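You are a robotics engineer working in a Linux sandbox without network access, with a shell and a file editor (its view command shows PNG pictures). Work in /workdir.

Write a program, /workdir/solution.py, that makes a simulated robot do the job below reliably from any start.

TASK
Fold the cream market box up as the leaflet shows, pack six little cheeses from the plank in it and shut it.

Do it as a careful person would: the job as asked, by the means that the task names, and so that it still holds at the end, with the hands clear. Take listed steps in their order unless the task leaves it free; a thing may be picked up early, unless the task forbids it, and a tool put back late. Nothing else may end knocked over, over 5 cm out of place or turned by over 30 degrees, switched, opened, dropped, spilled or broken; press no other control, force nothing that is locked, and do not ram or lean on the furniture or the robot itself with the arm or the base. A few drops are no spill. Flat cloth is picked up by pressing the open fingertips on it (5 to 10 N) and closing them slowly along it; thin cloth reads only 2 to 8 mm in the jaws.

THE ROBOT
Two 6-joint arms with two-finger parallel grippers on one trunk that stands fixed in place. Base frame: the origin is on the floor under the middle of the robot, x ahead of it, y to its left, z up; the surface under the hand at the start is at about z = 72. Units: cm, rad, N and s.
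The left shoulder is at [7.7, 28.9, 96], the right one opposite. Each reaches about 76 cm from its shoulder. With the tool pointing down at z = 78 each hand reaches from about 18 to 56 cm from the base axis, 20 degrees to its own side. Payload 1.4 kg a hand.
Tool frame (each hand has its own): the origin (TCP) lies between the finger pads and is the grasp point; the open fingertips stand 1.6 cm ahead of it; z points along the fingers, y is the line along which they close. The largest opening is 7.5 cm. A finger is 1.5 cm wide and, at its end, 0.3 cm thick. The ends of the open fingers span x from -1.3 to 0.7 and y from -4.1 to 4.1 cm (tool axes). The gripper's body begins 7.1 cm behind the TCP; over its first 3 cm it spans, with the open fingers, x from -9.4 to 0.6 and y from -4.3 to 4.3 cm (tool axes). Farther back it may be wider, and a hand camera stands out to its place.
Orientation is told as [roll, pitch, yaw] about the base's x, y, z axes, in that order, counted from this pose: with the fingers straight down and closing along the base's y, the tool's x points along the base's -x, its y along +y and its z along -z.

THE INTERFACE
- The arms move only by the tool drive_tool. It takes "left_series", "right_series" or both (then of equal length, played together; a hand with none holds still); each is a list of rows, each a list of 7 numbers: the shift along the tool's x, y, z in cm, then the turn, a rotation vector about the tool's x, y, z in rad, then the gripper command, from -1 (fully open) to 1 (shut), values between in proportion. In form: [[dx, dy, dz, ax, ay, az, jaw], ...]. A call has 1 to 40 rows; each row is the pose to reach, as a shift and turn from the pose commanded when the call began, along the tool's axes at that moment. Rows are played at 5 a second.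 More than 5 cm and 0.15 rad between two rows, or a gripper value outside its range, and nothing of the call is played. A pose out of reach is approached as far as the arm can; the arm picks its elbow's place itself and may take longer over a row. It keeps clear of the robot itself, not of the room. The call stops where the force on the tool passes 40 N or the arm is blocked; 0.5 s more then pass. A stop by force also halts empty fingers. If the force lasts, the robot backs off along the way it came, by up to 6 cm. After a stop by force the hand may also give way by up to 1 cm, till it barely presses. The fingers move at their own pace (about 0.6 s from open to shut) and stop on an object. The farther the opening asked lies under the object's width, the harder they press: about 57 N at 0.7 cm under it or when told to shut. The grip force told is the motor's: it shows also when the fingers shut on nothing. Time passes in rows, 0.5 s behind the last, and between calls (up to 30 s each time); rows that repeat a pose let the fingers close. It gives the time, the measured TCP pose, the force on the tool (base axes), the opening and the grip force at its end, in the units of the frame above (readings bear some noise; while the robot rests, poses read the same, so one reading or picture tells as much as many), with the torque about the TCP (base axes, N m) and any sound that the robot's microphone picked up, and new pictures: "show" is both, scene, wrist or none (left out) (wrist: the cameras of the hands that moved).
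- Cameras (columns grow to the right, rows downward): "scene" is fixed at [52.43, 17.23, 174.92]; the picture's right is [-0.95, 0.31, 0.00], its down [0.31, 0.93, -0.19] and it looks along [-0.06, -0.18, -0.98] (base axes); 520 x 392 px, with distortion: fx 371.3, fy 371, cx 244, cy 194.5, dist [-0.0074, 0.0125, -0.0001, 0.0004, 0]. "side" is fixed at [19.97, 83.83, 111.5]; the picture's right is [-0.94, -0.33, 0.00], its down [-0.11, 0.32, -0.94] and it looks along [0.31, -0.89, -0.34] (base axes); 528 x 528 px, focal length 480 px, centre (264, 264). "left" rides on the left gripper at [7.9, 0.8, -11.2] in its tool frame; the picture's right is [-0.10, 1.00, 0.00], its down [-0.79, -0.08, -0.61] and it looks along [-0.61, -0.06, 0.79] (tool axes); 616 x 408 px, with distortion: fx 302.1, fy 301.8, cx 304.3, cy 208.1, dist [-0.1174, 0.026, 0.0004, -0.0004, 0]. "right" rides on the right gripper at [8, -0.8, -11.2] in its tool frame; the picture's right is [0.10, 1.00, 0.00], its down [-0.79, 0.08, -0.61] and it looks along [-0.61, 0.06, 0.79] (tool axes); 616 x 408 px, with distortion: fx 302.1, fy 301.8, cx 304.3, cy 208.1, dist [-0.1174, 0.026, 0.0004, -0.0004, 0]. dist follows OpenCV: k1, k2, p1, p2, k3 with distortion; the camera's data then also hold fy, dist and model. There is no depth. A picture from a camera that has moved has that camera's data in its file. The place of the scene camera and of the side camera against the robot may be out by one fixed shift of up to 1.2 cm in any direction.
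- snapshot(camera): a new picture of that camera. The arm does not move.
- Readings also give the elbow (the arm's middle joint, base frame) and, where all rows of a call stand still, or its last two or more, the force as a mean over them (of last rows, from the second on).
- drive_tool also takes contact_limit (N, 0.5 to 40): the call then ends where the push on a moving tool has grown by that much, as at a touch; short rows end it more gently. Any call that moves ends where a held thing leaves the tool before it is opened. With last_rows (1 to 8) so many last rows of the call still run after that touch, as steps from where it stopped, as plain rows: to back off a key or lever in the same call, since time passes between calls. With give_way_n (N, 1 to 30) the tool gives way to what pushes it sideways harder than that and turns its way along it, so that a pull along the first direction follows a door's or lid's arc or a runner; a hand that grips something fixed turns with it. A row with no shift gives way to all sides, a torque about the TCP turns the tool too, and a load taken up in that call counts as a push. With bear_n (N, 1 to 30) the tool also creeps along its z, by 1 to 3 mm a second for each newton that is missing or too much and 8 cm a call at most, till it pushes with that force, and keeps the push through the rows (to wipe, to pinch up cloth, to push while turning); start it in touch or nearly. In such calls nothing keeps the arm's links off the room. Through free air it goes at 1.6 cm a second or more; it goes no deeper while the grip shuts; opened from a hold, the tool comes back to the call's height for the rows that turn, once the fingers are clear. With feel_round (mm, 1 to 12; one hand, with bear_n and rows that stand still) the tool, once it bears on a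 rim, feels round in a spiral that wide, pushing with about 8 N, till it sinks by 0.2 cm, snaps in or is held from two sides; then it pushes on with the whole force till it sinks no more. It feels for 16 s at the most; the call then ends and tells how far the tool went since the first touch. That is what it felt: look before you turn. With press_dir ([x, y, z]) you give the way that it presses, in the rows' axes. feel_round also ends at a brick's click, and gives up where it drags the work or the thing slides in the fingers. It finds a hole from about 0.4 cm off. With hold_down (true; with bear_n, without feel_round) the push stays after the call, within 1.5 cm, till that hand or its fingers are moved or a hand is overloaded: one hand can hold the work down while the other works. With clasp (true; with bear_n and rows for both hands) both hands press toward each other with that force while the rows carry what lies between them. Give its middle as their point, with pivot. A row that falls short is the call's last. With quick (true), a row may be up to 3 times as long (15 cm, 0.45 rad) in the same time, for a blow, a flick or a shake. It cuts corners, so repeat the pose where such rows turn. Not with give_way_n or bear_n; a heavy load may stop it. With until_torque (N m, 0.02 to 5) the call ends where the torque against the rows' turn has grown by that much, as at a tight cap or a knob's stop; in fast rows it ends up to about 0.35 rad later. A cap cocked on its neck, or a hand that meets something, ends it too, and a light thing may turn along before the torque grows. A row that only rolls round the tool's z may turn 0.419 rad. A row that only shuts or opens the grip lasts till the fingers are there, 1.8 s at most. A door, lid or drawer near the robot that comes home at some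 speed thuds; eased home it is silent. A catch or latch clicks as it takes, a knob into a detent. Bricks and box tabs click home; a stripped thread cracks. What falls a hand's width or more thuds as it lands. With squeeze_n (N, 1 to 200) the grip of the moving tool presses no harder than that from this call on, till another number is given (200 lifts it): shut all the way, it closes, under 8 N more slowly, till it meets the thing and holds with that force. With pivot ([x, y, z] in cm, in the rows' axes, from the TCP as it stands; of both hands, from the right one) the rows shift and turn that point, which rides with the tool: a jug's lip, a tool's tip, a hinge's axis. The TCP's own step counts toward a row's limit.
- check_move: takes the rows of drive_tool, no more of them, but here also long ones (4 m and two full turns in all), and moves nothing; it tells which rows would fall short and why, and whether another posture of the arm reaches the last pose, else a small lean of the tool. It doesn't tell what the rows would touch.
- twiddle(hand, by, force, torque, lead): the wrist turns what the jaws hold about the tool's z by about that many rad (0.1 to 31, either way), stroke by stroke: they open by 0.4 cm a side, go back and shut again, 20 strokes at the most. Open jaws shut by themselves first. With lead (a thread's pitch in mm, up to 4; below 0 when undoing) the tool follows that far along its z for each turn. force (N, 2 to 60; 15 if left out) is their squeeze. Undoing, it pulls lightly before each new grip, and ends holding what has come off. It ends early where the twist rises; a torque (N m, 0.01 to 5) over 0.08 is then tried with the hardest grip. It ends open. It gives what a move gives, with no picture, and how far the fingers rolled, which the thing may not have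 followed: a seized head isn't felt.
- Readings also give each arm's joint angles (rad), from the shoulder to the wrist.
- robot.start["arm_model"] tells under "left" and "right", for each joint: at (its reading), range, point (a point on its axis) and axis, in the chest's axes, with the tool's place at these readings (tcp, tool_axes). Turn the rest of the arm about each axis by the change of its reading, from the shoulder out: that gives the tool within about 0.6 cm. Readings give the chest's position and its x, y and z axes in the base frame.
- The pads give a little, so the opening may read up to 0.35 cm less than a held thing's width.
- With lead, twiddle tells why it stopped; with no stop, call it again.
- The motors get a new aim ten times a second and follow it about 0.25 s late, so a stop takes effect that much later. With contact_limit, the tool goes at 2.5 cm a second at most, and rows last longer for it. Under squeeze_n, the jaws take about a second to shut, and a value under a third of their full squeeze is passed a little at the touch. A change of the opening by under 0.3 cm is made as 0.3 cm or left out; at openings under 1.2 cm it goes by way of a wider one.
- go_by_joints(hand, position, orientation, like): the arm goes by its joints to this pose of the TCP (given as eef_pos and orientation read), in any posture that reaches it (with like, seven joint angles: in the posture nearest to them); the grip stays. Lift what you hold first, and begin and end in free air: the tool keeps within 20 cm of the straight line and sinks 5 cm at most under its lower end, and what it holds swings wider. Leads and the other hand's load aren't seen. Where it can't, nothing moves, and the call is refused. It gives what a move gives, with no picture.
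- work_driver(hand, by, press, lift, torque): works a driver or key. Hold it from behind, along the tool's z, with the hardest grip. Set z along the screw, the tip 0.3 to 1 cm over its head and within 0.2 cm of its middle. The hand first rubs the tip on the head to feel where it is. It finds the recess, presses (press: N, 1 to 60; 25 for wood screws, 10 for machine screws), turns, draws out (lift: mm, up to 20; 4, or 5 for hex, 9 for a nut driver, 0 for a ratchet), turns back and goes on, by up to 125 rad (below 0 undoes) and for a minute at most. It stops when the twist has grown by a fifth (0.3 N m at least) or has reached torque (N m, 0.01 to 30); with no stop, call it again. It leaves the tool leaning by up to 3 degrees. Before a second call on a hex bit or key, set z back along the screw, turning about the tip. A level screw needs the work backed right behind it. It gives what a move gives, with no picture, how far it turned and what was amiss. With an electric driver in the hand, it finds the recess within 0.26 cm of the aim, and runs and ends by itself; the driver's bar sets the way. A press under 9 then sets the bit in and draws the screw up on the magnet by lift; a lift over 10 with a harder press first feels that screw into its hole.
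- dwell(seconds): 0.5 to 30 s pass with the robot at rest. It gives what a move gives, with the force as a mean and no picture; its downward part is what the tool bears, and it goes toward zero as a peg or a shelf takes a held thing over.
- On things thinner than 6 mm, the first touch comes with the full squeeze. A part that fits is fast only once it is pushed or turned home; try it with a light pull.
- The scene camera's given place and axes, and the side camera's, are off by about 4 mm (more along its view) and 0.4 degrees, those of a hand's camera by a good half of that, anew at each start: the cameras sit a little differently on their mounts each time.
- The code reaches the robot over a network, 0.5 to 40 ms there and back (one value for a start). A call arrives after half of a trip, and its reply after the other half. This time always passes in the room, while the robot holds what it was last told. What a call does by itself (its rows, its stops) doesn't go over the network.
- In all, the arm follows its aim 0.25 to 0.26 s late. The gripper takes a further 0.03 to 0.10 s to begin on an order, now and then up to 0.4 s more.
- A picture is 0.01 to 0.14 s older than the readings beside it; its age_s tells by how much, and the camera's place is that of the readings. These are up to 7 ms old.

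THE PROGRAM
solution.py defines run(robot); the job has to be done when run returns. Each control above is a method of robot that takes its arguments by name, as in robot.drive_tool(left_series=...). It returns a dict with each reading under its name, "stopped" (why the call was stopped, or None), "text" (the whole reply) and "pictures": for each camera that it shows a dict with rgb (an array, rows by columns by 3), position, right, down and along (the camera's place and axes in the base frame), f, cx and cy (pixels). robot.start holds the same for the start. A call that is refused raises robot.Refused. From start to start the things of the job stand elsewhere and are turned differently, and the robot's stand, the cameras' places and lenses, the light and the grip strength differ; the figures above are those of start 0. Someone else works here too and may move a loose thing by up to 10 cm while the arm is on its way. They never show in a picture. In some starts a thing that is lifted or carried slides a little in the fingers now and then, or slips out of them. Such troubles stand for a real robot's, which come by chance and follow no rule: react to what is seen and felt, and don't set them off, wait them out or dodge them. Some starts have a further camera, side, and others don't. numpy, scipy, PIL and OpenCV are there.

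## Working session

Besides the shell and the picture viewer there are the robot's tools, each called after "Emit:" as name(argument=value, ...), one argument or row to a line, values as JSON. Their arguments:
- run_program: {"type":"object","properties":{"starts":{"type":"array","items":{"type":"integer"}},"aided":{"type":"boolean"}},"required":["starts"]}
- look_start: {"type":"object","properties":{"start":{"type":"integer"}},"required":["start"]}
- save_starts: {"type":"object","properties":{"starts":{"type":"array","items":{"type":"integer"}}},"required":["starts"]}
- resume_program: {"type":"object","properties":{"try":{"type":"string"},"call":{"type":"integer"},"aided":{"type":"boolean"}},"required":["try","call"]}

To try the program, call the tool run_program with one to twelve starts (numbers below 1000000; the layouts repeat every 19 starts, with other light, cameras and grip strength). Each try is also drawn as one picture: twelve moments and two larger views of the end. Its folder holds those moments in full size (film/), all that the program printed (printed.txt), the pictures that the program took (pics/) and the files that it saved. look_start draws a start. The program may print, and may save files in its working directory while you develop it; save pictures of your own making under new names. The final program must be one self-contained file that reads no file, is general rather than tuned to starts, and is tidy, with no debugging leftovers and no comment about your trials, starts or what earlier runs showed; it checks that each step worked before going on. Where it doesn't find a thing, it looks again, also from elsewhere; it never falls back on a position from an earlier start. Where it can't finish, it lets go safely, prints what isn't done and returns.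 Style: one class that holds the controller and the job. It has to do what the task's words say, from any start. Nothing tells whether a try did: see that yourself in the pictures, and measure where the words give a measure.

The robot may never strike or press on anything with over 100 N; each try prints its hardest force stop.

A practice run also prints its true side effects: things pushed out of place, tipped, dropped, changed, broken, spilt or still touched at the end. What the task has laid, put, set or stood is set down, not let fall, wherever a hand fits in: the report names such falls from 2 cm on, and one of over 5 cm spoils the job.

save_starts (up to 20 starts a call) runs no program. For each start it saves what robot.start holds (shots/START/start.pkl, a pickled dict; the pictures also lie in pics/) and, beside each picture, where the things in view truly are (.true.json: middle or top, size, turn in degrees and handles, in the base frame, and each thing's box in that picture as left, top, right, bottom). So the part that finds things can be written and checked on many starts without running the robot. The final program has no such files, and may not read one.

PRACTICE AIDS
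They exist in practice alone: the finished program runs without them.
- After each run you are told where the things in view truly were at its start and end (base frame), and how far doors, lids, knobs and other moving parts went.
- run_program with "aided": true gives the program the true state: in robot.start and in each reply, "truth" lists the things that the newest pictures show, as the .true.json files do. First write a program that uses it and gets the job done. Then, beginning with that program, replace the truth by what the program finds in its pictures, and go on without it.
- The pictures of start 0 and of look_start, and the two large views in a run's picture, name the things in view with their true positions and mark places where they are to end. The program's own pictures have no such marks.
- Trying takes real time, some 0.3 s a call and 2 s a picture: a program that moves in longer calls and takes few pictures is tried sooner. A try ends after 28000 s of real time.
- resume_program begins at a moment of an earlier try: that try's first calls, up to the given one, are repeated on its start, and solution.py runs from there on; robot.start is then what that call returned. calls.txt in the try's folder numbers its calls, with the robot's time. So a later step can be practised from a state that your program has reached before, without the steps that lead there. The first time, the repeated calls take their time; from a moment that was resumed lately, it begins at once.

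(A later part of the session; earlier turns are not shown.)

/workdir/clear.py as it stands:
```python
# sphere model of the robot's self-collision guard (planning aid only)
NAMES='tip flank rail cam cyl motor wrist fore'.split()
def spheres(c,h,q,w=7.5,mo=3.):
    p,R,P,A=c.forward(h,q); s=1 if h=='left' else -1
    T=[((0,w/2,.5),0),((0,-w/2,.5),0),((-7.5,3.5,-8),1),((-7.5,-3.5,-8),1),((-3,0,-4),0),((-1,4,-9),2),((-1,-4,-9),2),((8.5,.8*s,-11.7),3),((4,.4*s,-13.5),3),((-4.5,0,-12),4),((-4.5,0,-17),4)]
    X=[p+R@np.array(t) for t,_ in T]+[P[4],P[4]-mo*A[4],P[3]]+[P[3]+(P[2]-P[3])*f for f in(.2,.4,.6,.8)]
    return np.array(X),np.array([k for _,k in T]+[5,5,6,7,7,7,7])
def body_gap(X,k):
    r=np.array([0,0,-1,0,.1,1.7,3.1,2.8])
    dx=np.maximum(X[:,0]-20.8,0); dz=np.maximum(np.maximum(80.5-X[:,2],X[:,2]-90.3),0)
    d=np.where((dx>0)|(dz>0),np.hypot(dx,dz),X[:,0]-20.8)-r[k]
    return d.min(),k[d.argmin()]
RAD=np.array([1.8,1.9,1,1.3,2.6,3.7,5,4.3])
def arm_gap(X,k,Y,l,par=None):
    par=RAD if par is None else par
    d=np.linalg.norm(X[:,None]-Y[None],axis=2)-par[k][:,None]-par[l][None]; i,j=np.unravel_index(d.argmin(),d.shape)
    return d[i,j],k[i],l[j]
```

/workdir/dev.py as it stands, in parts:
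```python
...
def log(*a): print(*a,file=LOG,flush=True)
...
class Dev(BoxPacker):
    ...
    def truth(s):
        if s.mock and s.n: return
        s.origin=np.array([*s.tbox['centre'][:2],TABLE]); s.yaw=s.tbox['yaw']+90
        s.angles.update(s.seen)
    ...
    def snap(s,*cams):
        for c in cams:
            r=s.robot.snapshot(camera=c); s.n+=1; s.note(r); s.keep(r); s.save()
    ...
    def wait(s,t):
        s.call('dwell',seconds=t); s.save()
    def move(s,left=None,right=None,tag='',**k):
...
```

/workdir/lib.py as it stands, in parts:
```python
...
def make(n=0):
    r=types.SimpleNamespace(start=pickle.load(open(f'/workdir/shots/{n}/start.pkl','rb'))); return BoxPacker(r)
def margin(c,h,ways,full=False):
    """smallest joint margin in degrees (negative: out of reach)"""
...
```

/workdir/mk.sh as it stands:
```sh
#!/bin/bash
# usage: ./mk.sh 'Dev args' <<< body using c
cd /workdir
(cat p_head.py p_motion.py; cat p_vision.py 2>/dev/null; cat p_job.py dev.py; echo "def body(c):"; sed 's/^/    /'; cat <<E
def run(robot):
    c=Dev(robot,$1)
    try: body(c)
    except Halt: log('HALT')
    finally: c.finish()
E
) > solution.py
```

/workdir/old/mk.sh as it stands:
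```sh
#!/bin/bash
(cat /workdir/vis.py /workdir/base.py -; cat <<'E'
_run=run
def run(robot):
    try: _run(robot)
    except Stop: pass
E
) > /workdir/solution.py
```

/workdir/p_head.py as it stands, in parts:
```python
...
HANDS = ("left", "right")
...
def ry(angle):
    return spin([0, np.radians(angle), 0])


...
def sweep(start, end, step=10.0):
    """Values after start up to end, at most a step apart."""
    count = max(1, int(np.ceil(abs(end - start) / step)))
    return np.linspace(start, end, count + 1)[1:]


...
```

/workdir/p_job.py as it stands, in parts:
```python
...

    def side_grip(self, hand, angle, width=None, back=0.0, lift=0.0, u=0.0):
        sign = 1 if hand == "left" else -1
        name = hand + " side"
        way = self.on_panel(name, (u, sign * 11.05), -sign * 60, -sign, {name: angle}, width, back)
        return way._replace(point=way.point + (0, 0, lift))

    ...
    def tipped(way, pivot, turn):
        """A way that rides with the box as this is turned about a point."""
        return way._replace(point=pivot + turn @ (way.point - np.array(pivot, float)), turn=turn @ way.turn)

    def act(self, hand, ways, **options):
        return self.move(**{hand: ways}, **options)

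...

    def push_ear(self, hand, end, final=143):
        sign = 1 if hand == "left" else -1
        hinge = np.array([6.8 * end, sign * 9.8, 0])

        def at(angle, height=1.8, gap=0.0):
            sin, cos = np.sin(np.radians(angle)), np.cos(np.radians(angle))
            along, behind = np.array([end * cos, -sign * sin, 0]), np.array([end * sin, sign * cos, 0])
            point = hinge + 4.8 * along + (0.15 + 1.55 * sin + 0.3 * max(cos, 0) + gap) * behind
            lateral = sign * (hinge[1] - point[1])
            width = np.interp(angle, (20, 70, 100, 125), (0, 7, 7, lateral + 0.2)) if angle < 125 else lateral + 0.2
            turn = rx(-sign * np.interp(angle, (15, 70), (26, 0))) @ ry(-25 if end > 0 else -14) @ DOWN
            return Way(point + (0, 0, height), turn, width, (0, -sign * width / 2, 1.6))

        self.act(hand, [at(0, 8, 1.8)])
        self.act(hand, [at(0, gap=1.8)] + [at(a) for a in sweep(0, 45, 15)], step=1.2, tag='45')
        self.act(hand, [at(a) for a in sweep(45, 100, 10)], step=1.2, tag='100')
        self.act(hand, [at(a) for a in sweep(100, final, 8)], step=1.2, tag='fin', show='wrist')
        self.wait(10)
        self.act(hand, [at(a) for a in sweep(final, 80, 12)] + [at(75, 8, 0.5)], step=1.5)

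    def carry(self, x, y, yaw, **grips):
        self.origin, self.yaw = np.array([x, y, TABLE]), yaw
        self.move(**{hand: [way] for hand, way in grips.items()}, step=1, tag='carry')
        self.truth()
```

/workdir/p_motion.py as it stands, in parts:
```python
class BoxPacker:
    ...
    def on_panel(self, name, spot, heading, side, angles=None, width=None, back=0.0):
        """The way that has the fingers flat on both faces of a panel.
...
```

```bash
cd /workdir; ls runs start0 start0/pics pics shots/0 shots/0/pics; ./lg; cat runs/028_start0/log.txt | cut -c1-200
```

```text
pics:

runs:
002_start0
003_start4
004_start8
005_start0
006_start0
007_start0
008_start0
009_start0
010_start0
011_start0
012_start0
013_start0
014_start0
015_start0
016_start0
017_start0
018_start0
019_start0
020_start0
021_start0
022_start0
023_start0
024_start0
024_start5
025_start0
026_start0
027_start0
028_start0
029_start0
030_start0
031_start0

shots/0:
pics
start.pkl

shots/0/pics:
000_left.json
000_left.png
000_left.true.json
000_right.json
000_right.png
000_right.true.json
000_scene.json
000_scene.png
000_scene.true.json
000_side.json
000_side.png
000_side.true.json

start0:
pics

start0/pics:
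000_left.json
000_left.png
000_right.json
000_right.png
000_scene.json
000_scene.png
000_side.json
000_side.png
/workdir/runs/031_start0
25 carry l(0.4 9.7 2.2) d(0.4 -0.0 0.7) F(-5.4 0.9 3.5) w0.23 B(0.4 -0.1)+1/1 LS=87 
26  r(-11.5 -12.1 8.3) d(0.1 -0.1 0.3) F(-1.2 -0.5 0.8) B(0.0 0.0)+0/1 LS=87 RS=82 
27 45 r(-11.8 -7.9 1.7) d(-0.6 -0.5 -0.1) F(-1.7 -2.2 1.0) B(0.0 0.0)-1/1 LS=88 RFE=22 FW=-2 RS=98 
28 100 r(-10.5 -7.2 1.9) d(-2.9 -2.4 0.1) F(-7.0 -6.9 1.9) B(0.8 1.6)+2/2 LS=90 RFE=24 WT=3 RS=106 FW=-6 
29 fin r(-7.8 -7.8 1.9) d(-4.2 -1.7 0.1) F(-6.6 -2.8 3.5) B(2.2 2.4)+7/1 LS=90 RFE=19 WT=2 FW=-5 RS=108 IW=2 
31  r(-10.2 -6.1 7.4) d(-0.0 -0.4 -0.6) F(-0.0 -0.8 -1.0) B(1.0 1.5)+1/2 LS=89 RFE=9 RS=83 FW=-2 
32 carry l(1.5 9.7 2.3) d(1.5 0.0 0.8) F(1.5 -0.6 1.9) w0.23 B(1.7 0.1)+1/1 LS=88 RFE=9 RS=83 FW=-2 BW=2 
33  r(11.4 -11.9 8.4) d(-0.2 0.1 0.4) F(0.7 0.2 -1.6) B(-0.1 0.0)+0/2 LS=88 RS=83 FW=-2 BW=2 
34 45 r(11.6 -8.5 2.1) d(0.3 -1.0 0.3) F(2.5 -1.0 -0.9) B(-0.1 0.0)+1/1 LS=88 RBE=25 RS=92 
35 100 r(11.0 -7.6 2.6) d(3.4 -2.8 0.8) F(6.4 -2.3 0.7) B(-0.3 0.8)-1/1 LS=90 RBE=25 RS=99 BW=-2 
36 fin r(8.2 -8.3 3.2) d(4.6 -2.3 1.4) F(4.4 -4.3 1.6) B(-1.2 1.0)-4/0 LS=90 RBE=22 RS=98 
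38  r(10.4 -6.3 8.1) d(0.2 -0.6 0.1) F(-2.4 -2.4 0.1) B(-0.4 1.2)+1/11 LS=101 RBE=20 RS=95 
39  r(-3.3 -10.1 7.5) d(0.2 0.2 -0.1) F(0.4 0.5 -0.3) w3.88 B(-0.3 -0.6)+0/0 LS=88 RS=83 RFE=8 RBE=9 
40  r(-0.0 -10.2 1.6) d(-0.0 -0.5 0.6) F(-2.2 -2.7 3.2) w0.23 B(-0.3 -0.5)+0/0 RS=88 LS=88 RFE=8 RBE=9 
41  l(-2.8 10.0 6.7) d(0.2 -0.1 -0.0) F(0.8 0.2 -0.3) B(-0.2 -0.4)+0/0 RS=87 LS=83 RFE=8 RBE=9 
42  l(11.5 11.9 8.2) d(-0.1 -0.1 0.2) F(-3.2 -1.3 0.0) B(-0.1 0.0)+1/0 RS=87 RFE=8 RBE=9 LS=83 
43 45 l(11.6 8.3 1.6) d(0.4 0.9 -0.2) F(2.0 1.3 1.0) B(0.0 0.0)+1/0 RS=87 LBE=21 RFE=8 RBE=9 LS=97 
44 100 l(11.3 7.5 3.1) d(3.7 2.7 1.3) F(4.3 4.9 0.7) B(0.2 -0.3)+1/2 RS=89 LBE=19 RFE=8 RBE=9 LS=108 BW=-5 
45 fin l(8.1 7.8 3.8) d(4.4 1.7 2.0) F(7.5 3.7 -0.5) B(-0.9 -0.8)+5/1 RS=90 LBE=15 RFE=8 RBE=9 LS=110 BW=-4 L=3 
47  l(10.2 6.5 7.3) d(-0.0 0.8 -0.7) F(2.5 0.5 -1.5) B(-0.1 -1.1)+1/10 RS=99 LBE=18 RFE=8 RBE=9 LS=98 
48 carry r(-0.5 -10.2 1.6) d(-0.5 -0.5 0.1) F(-1.0 -0.3 0.2) w0.23 B(-1.4 -0.3)+3/0 RS=90 LBE=6 RFE=8 RBE=9 LS=85 
49  l(-11.5 12.0 7.8) d(0.1 -0.0 -0.2) F(0.5 -0.2 -0.3) B(0.2 0.1)-1/0 RS=90 RFE=8 RBE=9 LS=84 
50 45 l(-11.7 8.2 1.6) d(-0.5 0.7 -0.2) F(-0.7 3.2 3.3) B(0.2 -0.0)+0/0 RS=90 LFE=26 RFE=8 RBE=9 LS=94 
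51 100 l(-9.8 6.9 1.9) d(-2.2 2.1 0.1) F(-6.3 4.9 7.2) B(1.6 -1.7)-3/1 RS=91 LFE=27 RFE=8 RBE=9 WT=4 FW=-5 LS=104 
52 fin l(-7.7 7.6 1.9) d(-4.1 1.6 0.1) F(-7.7 3.3 5.2) B(3.0 -2.4)-7/1 RS=91 LFE=24 RFE=8 RBE=9 WT=2 FW=-3 LS=100 
54  l(-10.2 6.2 7.7) d(0.0 0.5 -0.3) F(0.1 0.6 -0.8) B(1.3 -0.6)-2/2 RS=90 LFE=10 RFE=8 RBE=9 FW=-2 LS=84 
{'front wall': -1.7, 'wall top': 1.1, 'inner wall': 1.3, 'right front ear': 7.8, 'right side': 89.8, 'left front ear': 9.8, 'left side': 83.7, 'left back ear': 6.3, 'right back ear': 9.3, 'back wall': -0.3, 'right lid wing': 0.3, 
19 scoop l(0.2 11.0 1.1) d(0.2 0.6 -0.3) F(-0.3 1.7 -2.0) B(0.2 -0.3)-1/0 LS=29 RS=86 
20 pinch l(0.3 10.2 1.7) d(0.3 -0.1 0.3) F(-0.8 0.5 1.7) w0.23 B(0.1 -0.5)-1/0 LS=58 RS=86 
21  r(-4.1 -30.2 15.8) d(-0.1 -0.2 -0.2) F(0.5 1.0 -0.6) B(0.2 -0.5)-1/0 LS=58 
22 over l(1.0 8.0 1.7) d(1.0 -0.6 1.4) F(-1.6 1.4 4.8) w0.27 B(1.0 -0.0)+2/0 LS=139 LFE=-4 LBE=-4 RS=83 
24  l(1.2 9.8 2.1) d(1.2 0.1 0.8) F(-1.6 -0.0 6.8) w0.23 B(1.5 0.0)+2/0 LS=88 
25  r(-10.3 -12.8 8.0) d(-0.3 -0.1 0.0) F(-0.4 -0.8 0.3) B(0.0 0.0)+0/0 LS=88 RS=83 
26  r(-7.2 -9.3 2.2) d(-2.5 -2.2 -0.8) F(-3.0 -3.9 2.5) B(0.0 0.0)+0/1 LS=88 RFE=8 RS=114 FW=-3 IW=2 
28  r(-8.0 -7.1 7.5) d(0.1 -0.5 -0.5) F(0.0 0.1 -1.6) B(-0.2 0.1)-2/1 LS=88 RS=83 
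29  r(10.0 -12.7 8.1) d(-0.0 -0.0 0.1) F(-4.8 -1.6 -0.1) B(0.1 -0.0)+1/1 LS=88 RS=83 
30  r(6.5 -8.9 3.4) d(1.8 -1.8 0.4) F(4.4 -1.0 1.0) B(0.1 -0.0)+1/1 LS=88 RBE=10 RS=112 BW=-2 
32  r(8.3 -6.6 8.3) d(0.2 0.0 0.3) F(-1.8 -1.6 0.3) B(0.2 0.1)+2/0 LS=88 RS=83 
33  r(-3.6 -10.4 7.2) d(-0.1 -0.1 -0.3) F(1.4 0.5 0.1) B(0.0 0.0)+0/0 LS=88 RS=83 
34  r(-0.1 -9.8 1.8) d(-0.1 -0.0 0.8) F(-1.0 -1.9 1.8) w0.23 B(-0.0 -0.1)+0/0 RS=87 LS=88 
35  l(-2.9 10.0 6.7) d(0.1 -0.1 -0.0) F(1.2 -0.3 -1.2) B(-0.1 -0.1)+0/0 RS=87 LS=84 
36  l(-10.0 12.7 7.8) d(-0.0 0.0 -0.2) F(0.2 0.2 -1.2) B(0.0 0.0)+0/0 RS=86 LS=84 
37  l(-5.9 8.5 2.7) d(-1.2 1.5 -0.3) F(-0.9 2.0 0.8) B(0.4 -0.6)+0/1 RS=87 LS=115 FW=-2 
39  l(-8.1 7.0 7.7) d(0.0 0.4 -0.3) F(-0.6 0.5 -0.8) B(0.1 -0.7)+1/0 RS=88 LS=84 
40  l(9.9 12.7 8.1) d(-0.1 0.0 0.1) F(-3.5 0.1 0.6) B(0.1 0.1)+0/0 RS=88 LS=84 
41  l(6.3 8.5 3.4) d(1.7 1.4 0.4) F(3.3 1.4 0.7) B(-0.1 0.0)+0/0 RS=88 LS=117 
43  l(7.9 6.8 7.6) d(-0.2 0.2 -0.4) F(-0.4 -0.0 -0.5) B(0.1 0.1)-1/0 RS=88 LS=84 
{'front wall': 0.0, 'wall top': 1.0, 'inner wall': 1.4, 'right front ear': 0.2, 'right side': 88.4, 'left front ear': 1.4, 'left side': 83.5, 'left back ear': 0.2, 'right back ear': 1.2, 'back wall': 
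```

View /workdir/start0/pics/000_scene.png

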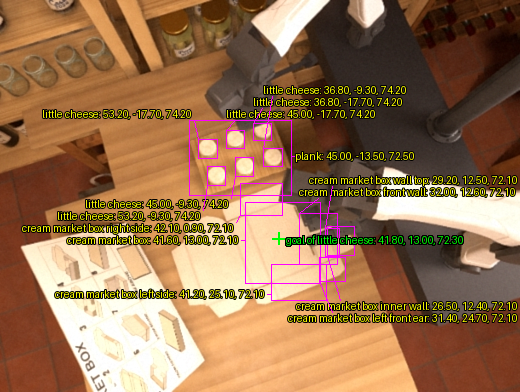

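View /workdir/start0/pics/000_side.png

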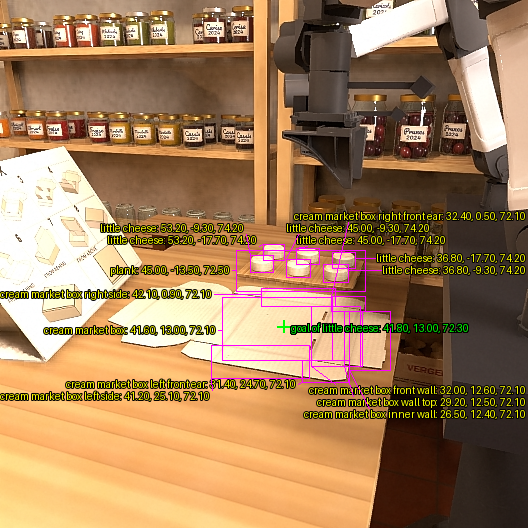

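```bash
cd /workdir; cat > tmp/ear1.py <<'E'
exec(open('/workdir/lib.py').read()); exec(open('/workdir/clear.py').read())
c=make(0)
def ear(hand,end,a,s,hd=0,r=3.3):
    sg=1 if hand=='left' else -1; name=hand+(' back' if end>0 else ' front')+' ear'
    return c.on_panel(name,(end*(6.8+r),sg*12.0),-sg*90+hd,-sg*end,{name:a,hand+' side':s})
def body(h,ways):
    g=99
    for w in ways:
        m=margin(c,h,[w],True); g=min(g,body_gap(*spheres(c,h,m[2],3))[0])
    return g
for hand,end in(('right',-1),('right',1),('left',-1),('left',1)):
    print(hand,end)
    for x,y in((38,12),(41,12),(44,12),(46,12),(44,15)):
        t=''
        for yaw in(-20,-10,0,10,20):
            c.origin=np.array([x,y,72.]); c.yaw=yaw
            W=[ear(hand,end,0,83)]+[ear(hand,end,a,70) for a in(0,45,90,140)]
            t+=' | %s %s b%4.1f'%(margin(c,hand,W[:1]),margin(c,hand,W[1:]),body(hand,W))
        print(x,y,t)
E
python3 tmp/ear1.py
```

```text
right -1
38 12  |   26:5   26:5 b-5.2 |   13:5   11:5 b-3.1 |   -2:5   -5:5 b-0.4 |  -18:5  -22:5 b 1.2 |  -33:5  -39:5 b 3.3
41 12  |   22:5   22:5 b-2.2 |    8:5    7:5 b-0.1 |   -6:5   -9:5 b 2.6 |  -21:5  -26:5 b 4.2 |  -37:5  -90:5 b 6.0
44 12  |   18:5   18:5 b 0.8 |    5:5    3:5 b 2.9 |  -10:5  -13:5 b 5.6 |  -25:5  -29:5 b 7.2 |  -40:5  -90:5 b 9.0
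46 12  |   16:5   15:5 b 2.8 |    2:5    0:5 b 4.9 |  -12:5  -15:5 b 7.6 |  -27:5  -32:5 b 9.2 |  -90:5  -90:5 b10.1
44 15  |   20:5   20:5 b 0.8 |    7:5    5:5 b 2.9 |   -7:5  -10:5 b 5.6 |  -22:5  -26:5 b 7.2 |  -37:5  -90:5 b 9.0
right 1
38 12  |   40:3   46:5 b10.4 |   28:3   34:5 b11.8 |  -90:3   22:5 b13.5 |  -90:3  -90:3 b13.2 |  -90:3  -90:3 b11.1
41 12  |   32:3   43:5 b13.4 |  -90:3   31:5 b13.4 |  -90:2  -90:3 b12.2 |  -90:3  -90:2 b11.7 |  -90:2  -90:2 b11.4
44 12  |   18:3   41:3 b14.7 |  -90:3  -90:3 b13.4 |  -90:2  -90:2 b12.3 |  -90:2  -90:2 b12.2 |  -90:2  -90:2 b11.6
46 12  |  -90:2   33:3 b13.1 |  -90:2  -90:2 b12.7 |  -90:2  -90:2 b12.7 |  -90:2  -90:2 b12.2 |  -90:2  -90:3 b11.8
44 15  |  -90:3   35:3 b14.1 |  -90:2  -90:3 b12.2 |  -90:2  -90:2 b12.1 |  -90:2  -90:2 b11.5 |  -90:2  -90:2 b10.9
left -1
38 12  |  -90:5  -34:5 b 3.0 |  -90:5  -90:5 b 0.1 |  -90:5  -90:5 b-2.8 |  -23:5  -35:5 b-3.1 |   -3:5  -10:5 b-5.2
41 12  |  -90:5  -35:5 b 6.1 |  -90:5  -90:5 b 3.2 |  -90:5  -90:5 b 0.3 |  -27:5  -38:5 b-0.1 |   -8:5  -15:5 b-2.2
44 12  |  -90:5  -36:5 b 9.1 |  -90:5  -90:5 b 6.2 |  -90:5  -90:5 b 3.4 |  -30:5  -40:5 b 2.9 |  -12:5  -19:5 b 0.8
46 12  |  -90:5  -36:5 b11.1 |  -90:5  -90:5 b 8.2 |  -90:5  -90:5 b 5.4 |  -32:5  -90:5 b 2.9 |  -14:5  -21:5 b 2.8
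44 15  |  -39:5  -38:5 b 9.3 |  -90:5  -90:5 b 6.5 |  -90:5  -90:5 b 3.8 |  -37:5  -90:5 b 1.4 |  -19:5  -27:5 b 0.8
left 1
38 12  |   24:3  -32:5 b17.0 |   31:3  -22:5 b15.2 |   38:3  -11:5 b13.5 |   44:3    0:5 b11.8 |   50:3   12:5 b10.4
41 12  |  -90:3  -90:2 b16.2 |   21:3  -23:5 b18.2 |   30:3  -12:5 b16.5 |   38:3   -1:5 b14.8 |   45:3   11:5 b13.4
44 12  |  -90:3  -90:3 b16.6 |  -90:3  -90:3 b16.9 |   18:3  -13:5 b18.3 |   30:3   -2:5 b17.8 |   39:3   10:5 b16.4
46 12  |  -90:3  -90:2 b16.3 |  -90:3  -90:2 b16.6 |  -90:2  -90:3 b16.7 |   23:3   -2:5 b18.7 |   34:3    9:5 b18.4
44 15  |  -90:3  -90:2 b16.5 |  -90:2  -90:3 b16.7 |   19:3  -17:5 b18.3 |   30:3   -6:5 b17.8 |   38:3    5:5 b16.4
```

```bash
cd /workdir; python3 - <<'E'
s=open('p_job.py').read()
a=s.index("    def push_ear"); b=s.index("    def carry")
s=s[:a]+'''    def fold_ear(self, hand, end, first, final=140):
        sign = 1 if hand == "left" else -1
        name, side = hand + (" back ear" if end > 0 else " front ear"), hand + " side"

        def grip(angle, wall=72, width=None, back=0.0):
            return self.on_panel(name, (end * 10.0, sign * 12.0), -sign * 90, -sign * end,
                                 {name: angle, side: wall}, width, back)

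        start = grip(first, 72, 4.5)
        over = grip(0, self.angles[side]).point
        self.act(hand, [start._replace(point=over + (0, 0, 6))])
        self.act(hand, [start._replace(point=over)], step=1.5)
        self.act(hand, [grip(first, 68, 0)] * 5, squeeze_n=30, tag='pinch')
        self.act(hand, [grip(a) for a in sweep(first, final, 6)], step=1, tag='over')
        self.wait(10)
        self.act(hand, [grip(a, 80) for a in sweep(final, 85, 6)], step=1, tag='back')
        self.act(hand, [grip(85, 80, 3.0)] * 3 + [grip(85, 80, 3.0, 6)], step=1.5, tag='off')

'''+s[b:]
open('p_job.py','w').write(s)
E
./mk.sh 'resume=(28,24)' <<'EOF'
c.truth()
c.carry(44,14,-8,left=c.side_grip('left',88))
c.fold_ear('right',-1,15)
c.carry(39,13,-8,left=c.side_grip('left',88))
c.fold_ear('right',1,0)
c.snap('side')
log(c.true)
EOF
python3 dry.py 0
```

```text
call 2 right 2.7 flank @17;
call 3 right 2.7 flank @1;
call 4 right 2.7 flank @1;
call 5 right 2.8 flank @1;
call 7 arms 2.2 wrist-motor @11;
call 8 arms 2.1 wrist-motor @4;
call 15 arms 2.7 flank-flank @11;
call 16 arms 2.7 flank-flank @1;
dry ok
```

Emit:
resume_program(
  try="runs/028_start0",
  call=24,
  aided=true,
)

```text
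start 0: the program ran to its end; ended at 149 s after 15 calls; force stops 0; side effects: cheese box right back ear is still touched; cheese box left side is still touched; picture: runs/032_start0/film.png
truly, at the start (base frame, cm): cream market box middle [41.6, 13.0, 72.1], turned -88.0 degrees; little cheese middle [45.0, -17.7, 74.2], turned 120.0 degrees; cream market box inside top [41.8, 13.0, 72.3], turned -88.0 degrees; little cheese middle [36.8, -17.7, 74.2], turned -5.0 degrees; little cheese middle [36.8, -9.3, 74.2], turned -59.0 degrees; little cheese middle [53.2, -17.7, 74.2], turned 66.0 degrees; little cheese middle [45.0, -9.3, 74.2], turned -162.0 degrees; little cheese middle [53.2, -9.3, 74.2], turned -56.0 degrees; plank middle [45.0, -13.5, 72.5], turned -90.0 degrees; cream market box front wall middle [32.0, 12.6, 72.1], turned to -0.0 degrees (shut 90.0, open 0.0); cream market box wall top middle [29.2, 12.5, 72.1], turned to 0.0 degrees (shut 90.0, open 0.0); cream market box inner wall middle [26.5, 12.4, 72.1], turned to 0.0 degrees (shut 90.0, open 0.0); cream market box right front ear middle [32.4, 0.5, 72.1], turned to -0.0 degrees (shut 90.0, open 0.0); cream market box right side middle [42.1, 0.9, 72.1], turned to 0.0 degrees (shut 90.0, open 0.0); cream market box left front ear middle [31.4, 24.7, 72.1], turned to -0.0 degrees (shut 90.0, open 0.0); cream market box left side middle [41.2, 25.1, 72.1], turned to -0.0 degrees (shut 90.0, open 0.0)
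truly, at the end (base frame, cm): cream market box middle [40.3, 13.0, 72.1], turned -97.0 degrees; little cheese middle [45.0, -17.7, 74.2], turned 120.0 degrees; cream market box inside top [40.4, 13.0, 72.3], turned -97.0 degrees; little cheese middle [36.8, -17.7, 74.2], turned -5.0 degrees; little cheese middle [36.8, -9.3, 74.2], turned -59.0 degrees; little cheese middle [53.2, -17.7, 74.2], turned 66.0 degrees; little cheese middle [45.0, -9.3, 74.2], turned -162.0 degrees; little cheese middle [53.2, -9.3, 74.2], turned -56.0 degrees; cream market box left side middle [41.5, 22.7, 74.6], turned to 87.1 degrees (shut 90.0, open 0.0); cream market box right back ear middle [46.1, 4.8, 75.1], turned to 90.0 degrees (shut 90.0, open 0.0); cream market box right side middle [39.0, 3.0, 74.6], turned to 79.2 degrees (shut 90.0, open 0.0); cream market box back wall middle [49.8, 11.8, 72.1], turned to -0.0 degrees (shut 90.0, open 0.0); cream market box left front ear middle [31.8, 24.0, 74.6], turned to -1.1 degrees (shut 90.0, open 0.0); cream market box left back ear middle [51.0, 21.6, 74.6], turned to -1.0 degrees (shut 90.0, open 0.0); cream market box right lid wing middle [57.8, -0.3, 72.2], turned to 0.3 degrees (shut 90.0, open 0.0); cream market box front wall middle [30.7, 14.2, 72.2], turned to 0.0 degrees (shut 90.0, open 0.0)
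truly, parts that move: cream market box front wall turns from 90 (shut) to 0 (open) degrees: -0 at the start, -0 to -0 on the way, 0 at the end; cream market box wall top turns from 90 (shut) to 0 (open) degrees: 0 at the start, 0 to 0 on the way, 0 at the end; cream market box inner wall turns from 90 (shut) to 0 (open) degrees: 0 at the start, 0 to 0 on the way, -0 at the end; cream market box right front ear turns from 90 (shut) to 0 (open) degrees: -0 at the start, -1.1 to 138.4 on the way, 82.1 at the end; cream market box right side turns from 90 (shut) to 0 (open) degrees: 0 at the start, 0 to 82.6 on the way, 79.2 at the end; cream market box left front ear turns from 90 (shut) to 0 (open) degrees: -0 at the start, -1.1 to -0 on the way, -1.1 at the end; cream market box left side turns from 90 (shut) to 0 (open) degrees: -0 at the start, -0 to 88.2 on the way, 87.1 at the end; cream market box left back ear turns from 90 (shut) to 0 (open) degrees: -1.1 at the start, -1.1 to -1 on the way, -1 at the end
```

```bash
cd /workdir; ./lg 260
```

```text
/workdir/runs/032_start0
25 carry l(0.7 9.5 2.2) d(0.7 -0.2 0.6) F(-2.3 -0.1 -0.1) w0.23 B(0.7 -0.1)+0/1 LS=87 
26  r(-10.1 -10.0 8.7) d(-0.1 -0.1 0.2) F(0.1 -1.1 0.1) B(0.0 0.0)+0/1 LS=87 RS=83 
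27  r(-10.0 -9.7 2.8) d(0.0 0.1 0.3) F(-0.8 -1.1 1.3) B(0.0 0.0)+0/1 LS=87 RS=83 
28 pinch r(-9.9 -9.9 2.5) d(-0.0 -0.1 -0.2) F(-0.3 0.7 0.3) w0.34 B(0.0 0.0)+0/1 LS=87 RFE=12 RS=68 
29 over r(-4.9 -8.8 3.0) d(-0.5 -0.3 -0.0) F(0.8 0.4 0.3) w0.23 B(0.0 0.0)+0/1 LS=88 RFE=138 RS=71 
31 back r(-7.3 -7.4 2.9) d(-0.2 -0.4 -0.1) F(-2.8 -1.5 2.1) w0.23 B(0.1 0.0)+1/0 LS=87 RFE=86 RS=80 
32 off r(-7.4 -8.1 8.4) d(-0.3 -0.1 -0.6) F(-0.4 0.2 -0.4) B(0.1 0.0)+1/0 LS=87 RFE=82 RS=80 
33 carry l(1.1 9.8 2.1) d(1.1 0.1 0.6) F(1.4 0.5 0.8) w0.23 B(1.3 0.2)+1/0 LS=87 RFE=82 RS=80 
34  r(9.9 -10.0 8.5) d(-0.1 0.0 0.0) F(4.5 3.1 0.3) B(0.0 0.0)+0/0 LS=87 RS=80 
35  r(10.0 -9.9 2.9) d(0.0 0.1 0.5) F(1.5 1.2 0.6) B(0.0 0.0)+0/0 LS=87 RS=80 
36 pinch r(9.7 -10.6 1.9) d(-0.3 -0.0 -0.4) F(4.1 1.7 -0.9) w1.06 B(0.0 0.0)+0/0 LS=87 RS=80 
37 over r(4.3 -8.4 2.6) d(-0.0 -0.0 -0.4) F(0.8 1.4 -2.1) w0.23 B(0.2 0.1)+1/0 LS=88 RBE=140 RS=71 RFE=82 
39 back r(8.2 -5.2 5.2) d(1.1 1.7 2.1) F(-0.8 0.5 2.1) w0.23 B(0.0 0.0)+0/0 LS=87 RBE=90 RS=79  right hand out of reach, approached as far as the arm can: row 11 (row 11: the arm can't take that pose from this posture; short by 0.4 cm and 0.052 rad)
HALT
```

```bash
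cd /workdir; python3 - <<'E'
s=open('p_job.py').read()
s=s.replace('''back=0.0, lift=0.0, u=0.0):''','''back=0.0, lift=0.0, u=0.0, tilt=30):''').replace("-sign * 60, -sign","sign * (tilt - 90), -sign")
s=s.replace("[grip(a, 80) for a in sweep(final, 85, 6)]","[grip(a) for a in sweep(final, 88, 6)]").replace("[grip(85, 80, 3.0)] * 3 + [grip(85, 80, 3.0, 6)]","[grip(88, 74, 3.0)] * 3 + [grip(88, 74, 3.0, 6)]")
s=s.replace("    def carry",'''    def take_side(self, hand, u=0.0, tilt=30):
        rest = self.angles[hand + " side"]
        self.act(hand, [self.side_grip(hand, rest, 3.5, back=8, u=u, tilt=tilt)])
        self.act(hand, [self.side_grip(hand, rest, 3.5, u=u, tilt=tilt)], step=1.5)
        self.act(hand, [self.side_grip(hand, rest, 0, u=u, tilt=tilt)] * 5 + [self.side_grip(hand, 88, u=u, tilt=tilt)], squeeze_n=50, tag='took')

    def leave_side(self, hand, u=0.0, tilt=30):
        self.act(hand, [self.side_grip(hand, 85, 3.0, u=u, tilt=tilt)] * 3 + [self.side_grip(hand, 85, 3.0, back=9, u=u, tilt=tilt)], step=1.5)

    def carry''')
open('p_job.py','w').write(s)
E
cat > tmp/p2.py <<'E'
exec(open('/workdir/lib.py').read()); exec(open('/workdir/clear.py').read())
c=make(0)
def body(h,ways):
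    g=99
    for w in ways:
        m=margin(c,h,[w],True); g=min(g,body_gap(*spheres(c,h,m[2],3))[0])
    return g
for y,yaw in((12,0),(10,0),(12,-10),(9,10)):
  for u in(0,-3):
    print('y',y,'yaw',yaw,'u',u)
    for x in(36,38,40):
        c.origin=np.array([x,y,72.]); c.yaw=yaw
        print('  start x',x,' | '.join(' '.join('%s b%4.1f'%(margin(c,h,[w]),body(h,[w])) for h in HANDS for w in[c.side_grip(h,88,u=u,tilt=t)]) for t in(-20,-10,0)))
    for x in(46,50,54):
        c.origin=np.array([x,y,72.]); c.yaw=yaw
        print('  end x',x,' | '.join(' '.join('%s b%4.1f'%(margin(c,h,[w]),body(h,[w])) for h in HANDS for w in[c.tipped(c.side_grip(h,88,u=u,tilt=-10),(-7.15,0,0),ry(-p))]) for p in(60,70,80)))
E
python3 tmp/p2.py
```

```text
y 12 yaw 0 u 0
  start x 36   30:3 b11.8    4:3 b11.3 |   44:3 b 9.1   25:3 b 9.1 |   58:3 b 6.7   40:3 b 6.7
  start x 38   26:3 b13.8  -90:3 b11.6 |   41:3 b11.1   20:3 b11.1 |   55:3 b 8.7   36:3 b 8.7
  start x 40   21:3 b15.8  -90:3 b11.8 |   37:3 b13.1   11:3 b12.3 |   52:3 b10.7   32:3 b10.7
  end x 46   22:2 b 4.7   52:4 b 4.7 |   11:2 b 2.6   43:4 b 3.8 |   -9:3 b-1.0   34:4 b 0.6
  end x 50   31:2 b 8.5   55:4 b 8.7 |   20:2 b 3.5   46:4 b 6.1 |    1:3 b-1.1   38:4 b 1.2
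  end x 54   40:2 b11.4   57:4 b12.7 |   29:2 b 6.1   49:4 b 8.6 |    9:3 b 0.9   42:4 b 3.8
y 12 yaw 0 u -3
  start x 36   35:3 b 8.8   16:3 b 8.7 |   48:3 b 6.1   32:3 b 6.1 |   53:2 b 3.7   44:3 b 3.7
  start x 38   31:3 b10.8    9:3 b10.8 |   45:3 b 8.1   27:3 b 8.1 |   59:2 b 5.7   41:3 b 5.7
  start x 40   28:3 b12.8  -90:3 b10.4 |   42:3 b10.1   23:3 b10.1 |   57:3 b 7.7   38:3 b 7.7
  end x 46   18:2 b 3.4   51:4 b 3.8 |   10:2 b-0.2   42:4 b 1.6 |  -23:3 b-7.7   33:4 b-2.3
  end x 50   27:2 b 5.6   54:4 b 7.5 |   18:2 b 0.6   45:4 b 3.5 |  -10:3 b-3.9   38:4 b-0.8
  end x 54   36:2 b 8.7   56:4 b10.9 |   27:3 b 3.8   49:4 b 6.5 |   -0:3 b-0.1   41:3 b 2.6
y 10 yaw 0 u 0
  start x 36   29:3 b11.8   11:3 b11.7 |   43:3 b 9.1   28:3 b 9.1 |   58:3 b 6.7   43:3 b 6.7
  start x 38   25:3 b13.8   -4:3 b11.1 |   40:3 b11.1   24:3 b11.1 |   55:3 b 8.7   39:3 b 8.7
  start x 40   20:3 b15.8  -90:3 b12.3 |   36:3 b13.1   17:3 b13.1 |   52:3 b10.7   36:3 b10.7
  end x 46   23:2 b 4.7   53:4 b 4.7 |   13:2 b 2.7   44:4 b 3.8 |   -5:3 b-0.9   35:4 b 0.5
  end x 50   32:2 b 8.6   56:4 b 8.7 |   22:2 b 3.7   48:4 b 5.9 |    4:3 b-1.0   40:4 b 0.9
  end x 54   42:2 b11.5   58:4 b12.7 |   30:2 b 6.3   51:4 b 8.4 |   11:3 b 1.1   42:3 b 3.5
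y 10 yaw 0 u -3
  start x 36   35:3 b 8.8   20:3 b 8.8 |   48:3 b 6.1   34:3 b 6.1 |   55:2 b 3.7   47:3 b 3.7
  start x 38   31:3 b10.8   14:3 b10.7 |   45:3 b 8.1   30:3 b 8.1 |   59:3 b 5.7   44:3 b 5.7
  start x 40   27:3 b12.8    6:3 b12.4 |   42:3 b10.1   26:3 b10.1 |   56:3 b 7.7   41:3 b 7.7
  end x 46   19:2 b 3.5   52:4 b 3.8 |   12:2 b-0.1   43:4 b 1.5 |  -17:3 b-7.4   34:4 b-2.4
  end x 50   28:2 b 5.7   55:4 b 7.5 |   20:2 b 0.8   47:4 b 3.3 |   -7:3 b-3.7   36:3 b-1.0
  end x 54   38:2 b 8.8   57:4 b10.7 |   28:3 b 4.0   50:4 b 6.2 |    2:3 b 0.1   37:3 b 2.4
y 12 yaw -10 u 0
  start x 36   25:3 b13.7   20:3 b 9.9 |   40:3 b11.1   33:3 b 7.3 |   55:3 b 8.7   44:3 b 4.9
  start x 38   20:3 b15.7   14:3 b11.9 |   37:3 b13.1   29:3 b 9.3 |   52:3 b10.7   41:3 b 6.9
  start x 40   15:3 b17.7   -1:3 b11.1 |   33:3 b15.1   24:3 b11.3 |   49:3 b12.7   37:3 b 8.9
  end x 46   24:2 b 6.9   44:4 b 3.1 |   13:2 b 2.6   34:4 b 2.5 |   -9:3 b-1.2   23:4 b 0.3
  end x 50   34:2 b 9.7   46:4 b 7.1 |   23:2 b 4.5   36:4 b 6.1 |    2:3 b-0.7   26:4 b 2.1
  end x 54   44:2 b12.9   48:4 b11.1 |   32:2 b 7.7   39:4 b 8.7 |   11:3 b 2.6   30:4 b 3.9
y 12 yaw -10 u -3
  start x 36   31:3 b10.8   27:3 b 6.9 |   45:3 b 8.2   38:3 b 4.4 |   59:2 b 5.8   47:3 b 2.0
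  start x 38   27:3 b12.8   22:3 b 8.9 |   42:3 b10.2   34:3 b 6.4 |   57:3 b 7.8   45:3 b 4.0
  start x 40   23:3 b14.8   16:3 b10.9 |   38:3 b12.2   30:3 b 8.4 |   54:3 b 9.8   42:3 b 6.0
  end x 46   20:2 b 4.1   43:4 b 2.6 |   12:2 b-0.3   33:4 b 1.4 |  -22:3 b-6.1   23:4 b-0.6
  end x 50   30:2 b 6.9   45:4 b 6.0 |   21:3 b 1.9   36:4 b 3.9 |   -8:3 b-2.2   26:4 b-0.5
  end x 54   40:2 b10.3   48:4 b 9.8 |   28:3 b 5.5   38:4 b 6.4 |    2:3 b 1.8   29:4 b 2.2
y 9 yaw 10 u 0
  start x 36   34:3 b 9.9  -90:3 b10.5 |   47:3 b 7.3   22:3 b11.1 |   58:2 b 4.9   40:3 b 8.7
  start x 38   31:3 b11.9  -90:3 b12.0 |   44:3 b 9.3   16:3 b13.1 |   58:3 b 6.9   36:3 b10.7
  start x 40   27:3 b13.9  -90:3 b12.4 |   41:3 b11.3    1:3 b11.6 |   55:3 b 8.9   31:3 b12.7
  end x 46   26:2 b 3.1   52:2 b 6.9 |   17:2 b 2.5   41:2 b 4.0 |   11:2 b-0.6   26:3 b-0.5
  end x 50   34:2 b 7.1   59:2 b10.9 |   24:2 b 3.9   48:2 b 6.2 |   15:3 b-0.3   28:3 b 1.3
  end x 54   42:2 b10.9   68:2 b14.2 |   32:2 b 6.0   53:3 b 9.2 |   19:3 b 0.9   31:3 b 4.5
y 9 yaw 10 u -3
  start x 36   39:3 b 6.9   11:3 b10.8 |   52:3 b 4.3   29:3 b 8.2 |   51:2 b 2.0   45:3 b 5.8
  start x 38   36:3 b 8.9    3:3 b12.0 |   49:3 b 6.4   25:3 b10.2 |   56:2 b 4.0   42:3 b 7.8
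  start x 40   32:3 b10.9  -90:3 b12.0 |   46:3 b 8.4   20:3 b12.2 |   59:3 b 5.9   38:3 b 9.8
  end x 46   22:2 b 2.6   48:2 b 5.8 |   16:2 b 0.7   40:2 b 1.2 |    3:3 b-2.9   19:3 b-3.3
  end x 50   30:2 b 5.5   55:2 b 8.5 |   23:2 b 1.0   44:3 b 3.9 |    6:3 b-4.1   21:3 b 0.1
  end x 54   39:2 b 8.3   64:2 b11.7 |   31:2 b 3.6   47:3 b 7.2 |   11:3 b-0.5   25:3 b 3.7
```

```bash
cd /workdir; python3 - <<'E'
s=open('p_job.py').read()
s=s.replace("    def carry",'''    def pitch_front(self, top=63):
        grips = {hand: self.side_grip(hand, 88, tilt=-10) for hand in HANDS}

        def ways(hand, angles):
            tipped = [self.tipped(grips[hand], (-7.15, 0, 0), ry(-a)) for a in angles]
            return [way._replace(point=way.point + (a / 5.3, 0, 0)) for way, a in zip(tipped, angles)]

        for part in (sweep(0, 20, 4), sweep(20, top, 4)):
            self.move(*(ways(hand, part) for hand in HANDS), step=2, tag='pitch')
        self.snap('side')
        self.wait(8)
        self.move(*(ways(hand, sweep(top, 0, 4)) for hand in HANDS), step=2, tag='unpitch')

    def carry''')
open('p_job.py','w').write(s)
E
./mk.sh 'resume=(32,38)' <<'EOF'
c.truth()
g=lambda a,w=None,b=0: c.on_panel('right back ear',(10,-12),90,-1,{'right back ear':a,'right side':72},w,b)
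c.move(right=[g(a) for a in sweep(140,100,6)]+[g(100,3)]*3+[g(100,3,6)],step=1)
c.truth()
c.take_side('right'); c.leave_side('left')
c.carry(41,14,18,right=c.side_grip('right',88))
c.fold_ear('left',1,0,135)
c.carry(46,14,20,right=c.side_grip('right',88))
c.fold_ear('left',-1,25)
c.carry(37,12,0,right=c.side_grip('right',88))
c.take_side('left',0,-10)
c.leave_side('right'); c.truth(); c.take_side('right',0,-10)
c.snap('side')
c.pitch_front()
c.snap('side')
log(c.true)
EOF
python3 dry.py 0
```

```text
call 1 right short by 53.2 27 [43.3  4.6 77. ] [ 0.63  0.67  2.12  0.07  1.29 -2.06]
call 1 right joint 0.0 j5 @6;
call 2 right short by 41.3 2 [44.9  3.4 82.7] [ 0.61  0.55  1.95  0.36  1.29 -2.06]
call 2 right joint 0.0 j5 @1;
call 3 right short by 61.8 11 [35.1  2.9 81.9] [ 0.85  0.34  2.62 -0.27  1.72 -2.06]
call 3 right -0.6 cam @14; right joint 0.0 j5 @1;
call 4 right 0.1 cam @1;
call 16 left joint 2.1 j5 @11;
call 17 left joint 2.1 j5 @1;
call 18 left joint 1.7 j5 @1;
call 23 right 1.6 cam @13; arms 1.9 flank-motor @13;
call 24 arms 1.8 flank-motor @1;
call 27 right -2.9 cam @9;
call 28 right -1.3 cam @1;
dry ok
```

```bash
cd /workdir; sed -i "s/(10,-12),90,-1,/(10,-12),90,1,/" solution.py; python3 dry.py 0
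```

```text
call 2 right -0.6 cam @17;
call 3 right 0.1 cam @1;
call 15 left joint 2.1 j5 @11;
call 16 left joint 2.1 j5 @1;
call 17 left joint 1.7 j5 @1;
call 22 right 1.6 cam @13; arms 1.9 flank-motor @13;
call 23 arms 1.8 flank-motor @1;
call 26 right -2.9 cam @9;
call 27 right -1.3 cam @1;
dry ok
```

```bash
cd /workdir; python3 - <<'E'
s=open('p_job.py').read()
s=s.replace("3.5, back=8, u=u, tilt=tilt","3.5, back=1, lift=6, u=u, tilt=tilt").replace("3.0, back=9, u=u","3.0, back=1, lift=6, u=u")
open('p_job.py','w').write(s)
E
./mk.sh 'resume=(32,38)' <<'EOF'
c.truth()
g=lambda a,w=None,b=0: c.on_panel('right back ear',(10,-12),90,1,{'right back ear':a,'right side':72},w,b)
c.move(right=[g(a) for a in sweep(140,100,6)]+[g(100,3)]*3+[g(100,3,6)],step=1)
c.truth()
c.carry(41,13,0,left=c.side_grip('left',88))
c.take_side('right',0,24); c.leave_side('left')
c.carry(41,14,18,right=c.side_grip('right',88,tilt=24))
c.fold_ear('left',1,0,135)
c.carry(46,14,20,right=c.side_grip('right',88,tilt=24))
c.fold_ear('left',-1,25)
c.carry(39,12,0,right=c.side_grip('right',88,tilt=24))
c.take_side('left',0,-10)
c.leave_side('right',0,24); c.truth()
c.carry(37,12,0,left=c.side_grip('left',88,tilt=-10))
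c.take_side('right',0,-10)
c.snap('side')
c.pitch_front()
c.snap('side')
log(c.true)
EOF
python3 dry.py 0
```

```text
call 16 left joint 2.1 j5 @11;
call 17 left joint 2.1 j5 @1;
call 18 left joint 1.7 j5 @1;
call 23 arms 2.9 flank-motor @11;
call 24 arms 1.8 flank-motor @3;
dry ok
```

Emit:
resume_program(
  try="runs/032_start0",
  call=38,
  aided=true,
)

```text
start 0: the program ran to its end; ended at 250 s after 38 calls; force stops 0; side effects: cheese box right side is still touched; cheese box left side is still touched; picture: runs/033_start0/film.png
truly, at the start (base frame, cm): cream market box middle [41.6, 13.0, 72.1], turned -88.0 degrees; little cheese middle [45.0, -17.7, 74.2], turned 120.0 degrees; cream market box inside top [41.8, 13.0, 72.3], turned -88.0 degrees; little cheese middle [36.8, -17.7, 74.2], turned -5.0 degrees; little cheese middle [36.8, -9.3, 74.2], turned -59.0 degrees; little cheese middle [53.2, -17.7, 74.2], turned 66.0 degrees; little cheese middle [45.0, -9.3, 74.2], turned -162.0 degrees; little cheese middle [53.2, -9.3, 74.2], turned -56.0 degrees; plank middle [45.0, -13.5, 72.5], turned -90.0 degrees; cream market box front wall middle [32.0, 12.6, 72.1], turned to -0.0 degrees (shut 90.0, open 0.0); cream market box wall top middle [29.2, 12.5, 72.1], turned to 0.0 degrees (shut 90.0, open 0.0); cream market box inner wall middle [26.5, 12.4, 72.1], turned to 0.0 degrees (shut 90.0, open 0.0); cream market box right front ear middle [32.4, 0.5, 72.1], turned to -0.0 degrees (shut 90.0, open 0.0); cream market box right side middle [42.1, 0.9, 72.1], turned to 0.0 degrees (shut 90.0, open 0.0); cream market box left front ear middle [31.4, 24.7, 72.1], turned to -0.0 degrees (shut 90.0, open 0.0); cream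 market box left side middle [41.2, 25.1, 72.1], turned to -0.0 degrees (shut 90.0, open 0.0)
truly, at the end (base frame, cm): cream market box middle [37.7, 12.2, 72.2], turned -87.0 degrees; little cheese middle [45.0, -17.7, 74.2], turned 120.0 degrees; cream market box inside top [37.9, 12.2, 72.4], turned -87.0 degrees; little cheese middle [36.8, -17.7, 74.2], turned -5.0 degrees; little cheese middle [36.8, -9.3, 74.2], turned -59.0 degrees; little cheese middle [53.2, -17.7, 74.2], turned 66.0 degrees; little cheese middle [45.0, -9.3, 74.2], turned -162.0 degrees; little cheese middle [53.2, -9.3, 74.2], turned -56.0 degrees; cream market box left side middle [37.2, 21.9, 74.7], turned to 88.5 degrees (shut 90.0, open 0.0); cream market box right side middle [38.2, 2.5, 74.7], turned to 88.0 degrees (shut 90.0, open 0.0); cream market box right back ear middle [45.2, 5.5, 74.8], turned to 82.7 degrees (shut 90.0, open 0.0); cream market box left back ear middle [44.7, 19.6, 74.7], turned to 78.9 degrees (shut 90.0, open 0.0); cream market box left front ear middle [30.2, 18.6, 74.7], turned to 82.6 degrees (shut 90.0, open 0.0); cream market box right front ear middle [30.8, 5.0, 74.7], turned to 82.1 degrees (shut 90.0, open 0.0); cream market box back wall middle [47.3, 12.7, 72.2], turned to -0.4 degrees (shut 90.0, open 0.0); cream market box front wall middle [28.4, 11.7, 73.4], turned to 30.3 degrees (shut 90.0, open 0.0)
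truly, parts that move: cream market box front wall turns from 90 (shut) to 0 (open) degrees: -0 at the start, -0 to 62.6 on the way, 30.3 at the end; cream market box wall top turns from 90 (shut) to 0 (open) degrees: 0 at the start, 0 to 0 on the way, 0 at the end; cream market box inner wall turns from 90 (shut) to 0 (open) degrees: 0 at the start, 0 to 0 on the way, -0 at the end; cream market box right front ear turns from 90 (shut) to 0 (open) degrees: -0 at the start, -1.1 to 138.4 on the way, 82.1 at the end; cream market box right side turns from 90 (shut) to 0 (open) degrees: 0 at the start, 0 to 88 on the way, 88 at the end; cream market box left front ear turns from 90 (shut) to 0 (open) degrees: -0 at the start, -1.1 to 139.7 on the way, 82.6 at the end; cream market box left side turns from 90 (shut) to 0 (open) degrees: -0 at the start, -0 to 88.5 on the way, 88.5 at the end; cream market box left back ear turns from 90 (shut) to 0 (open) degrees: -1.1 at the start, -3.8 to 133.3 on the way, 78.9 at the end
```

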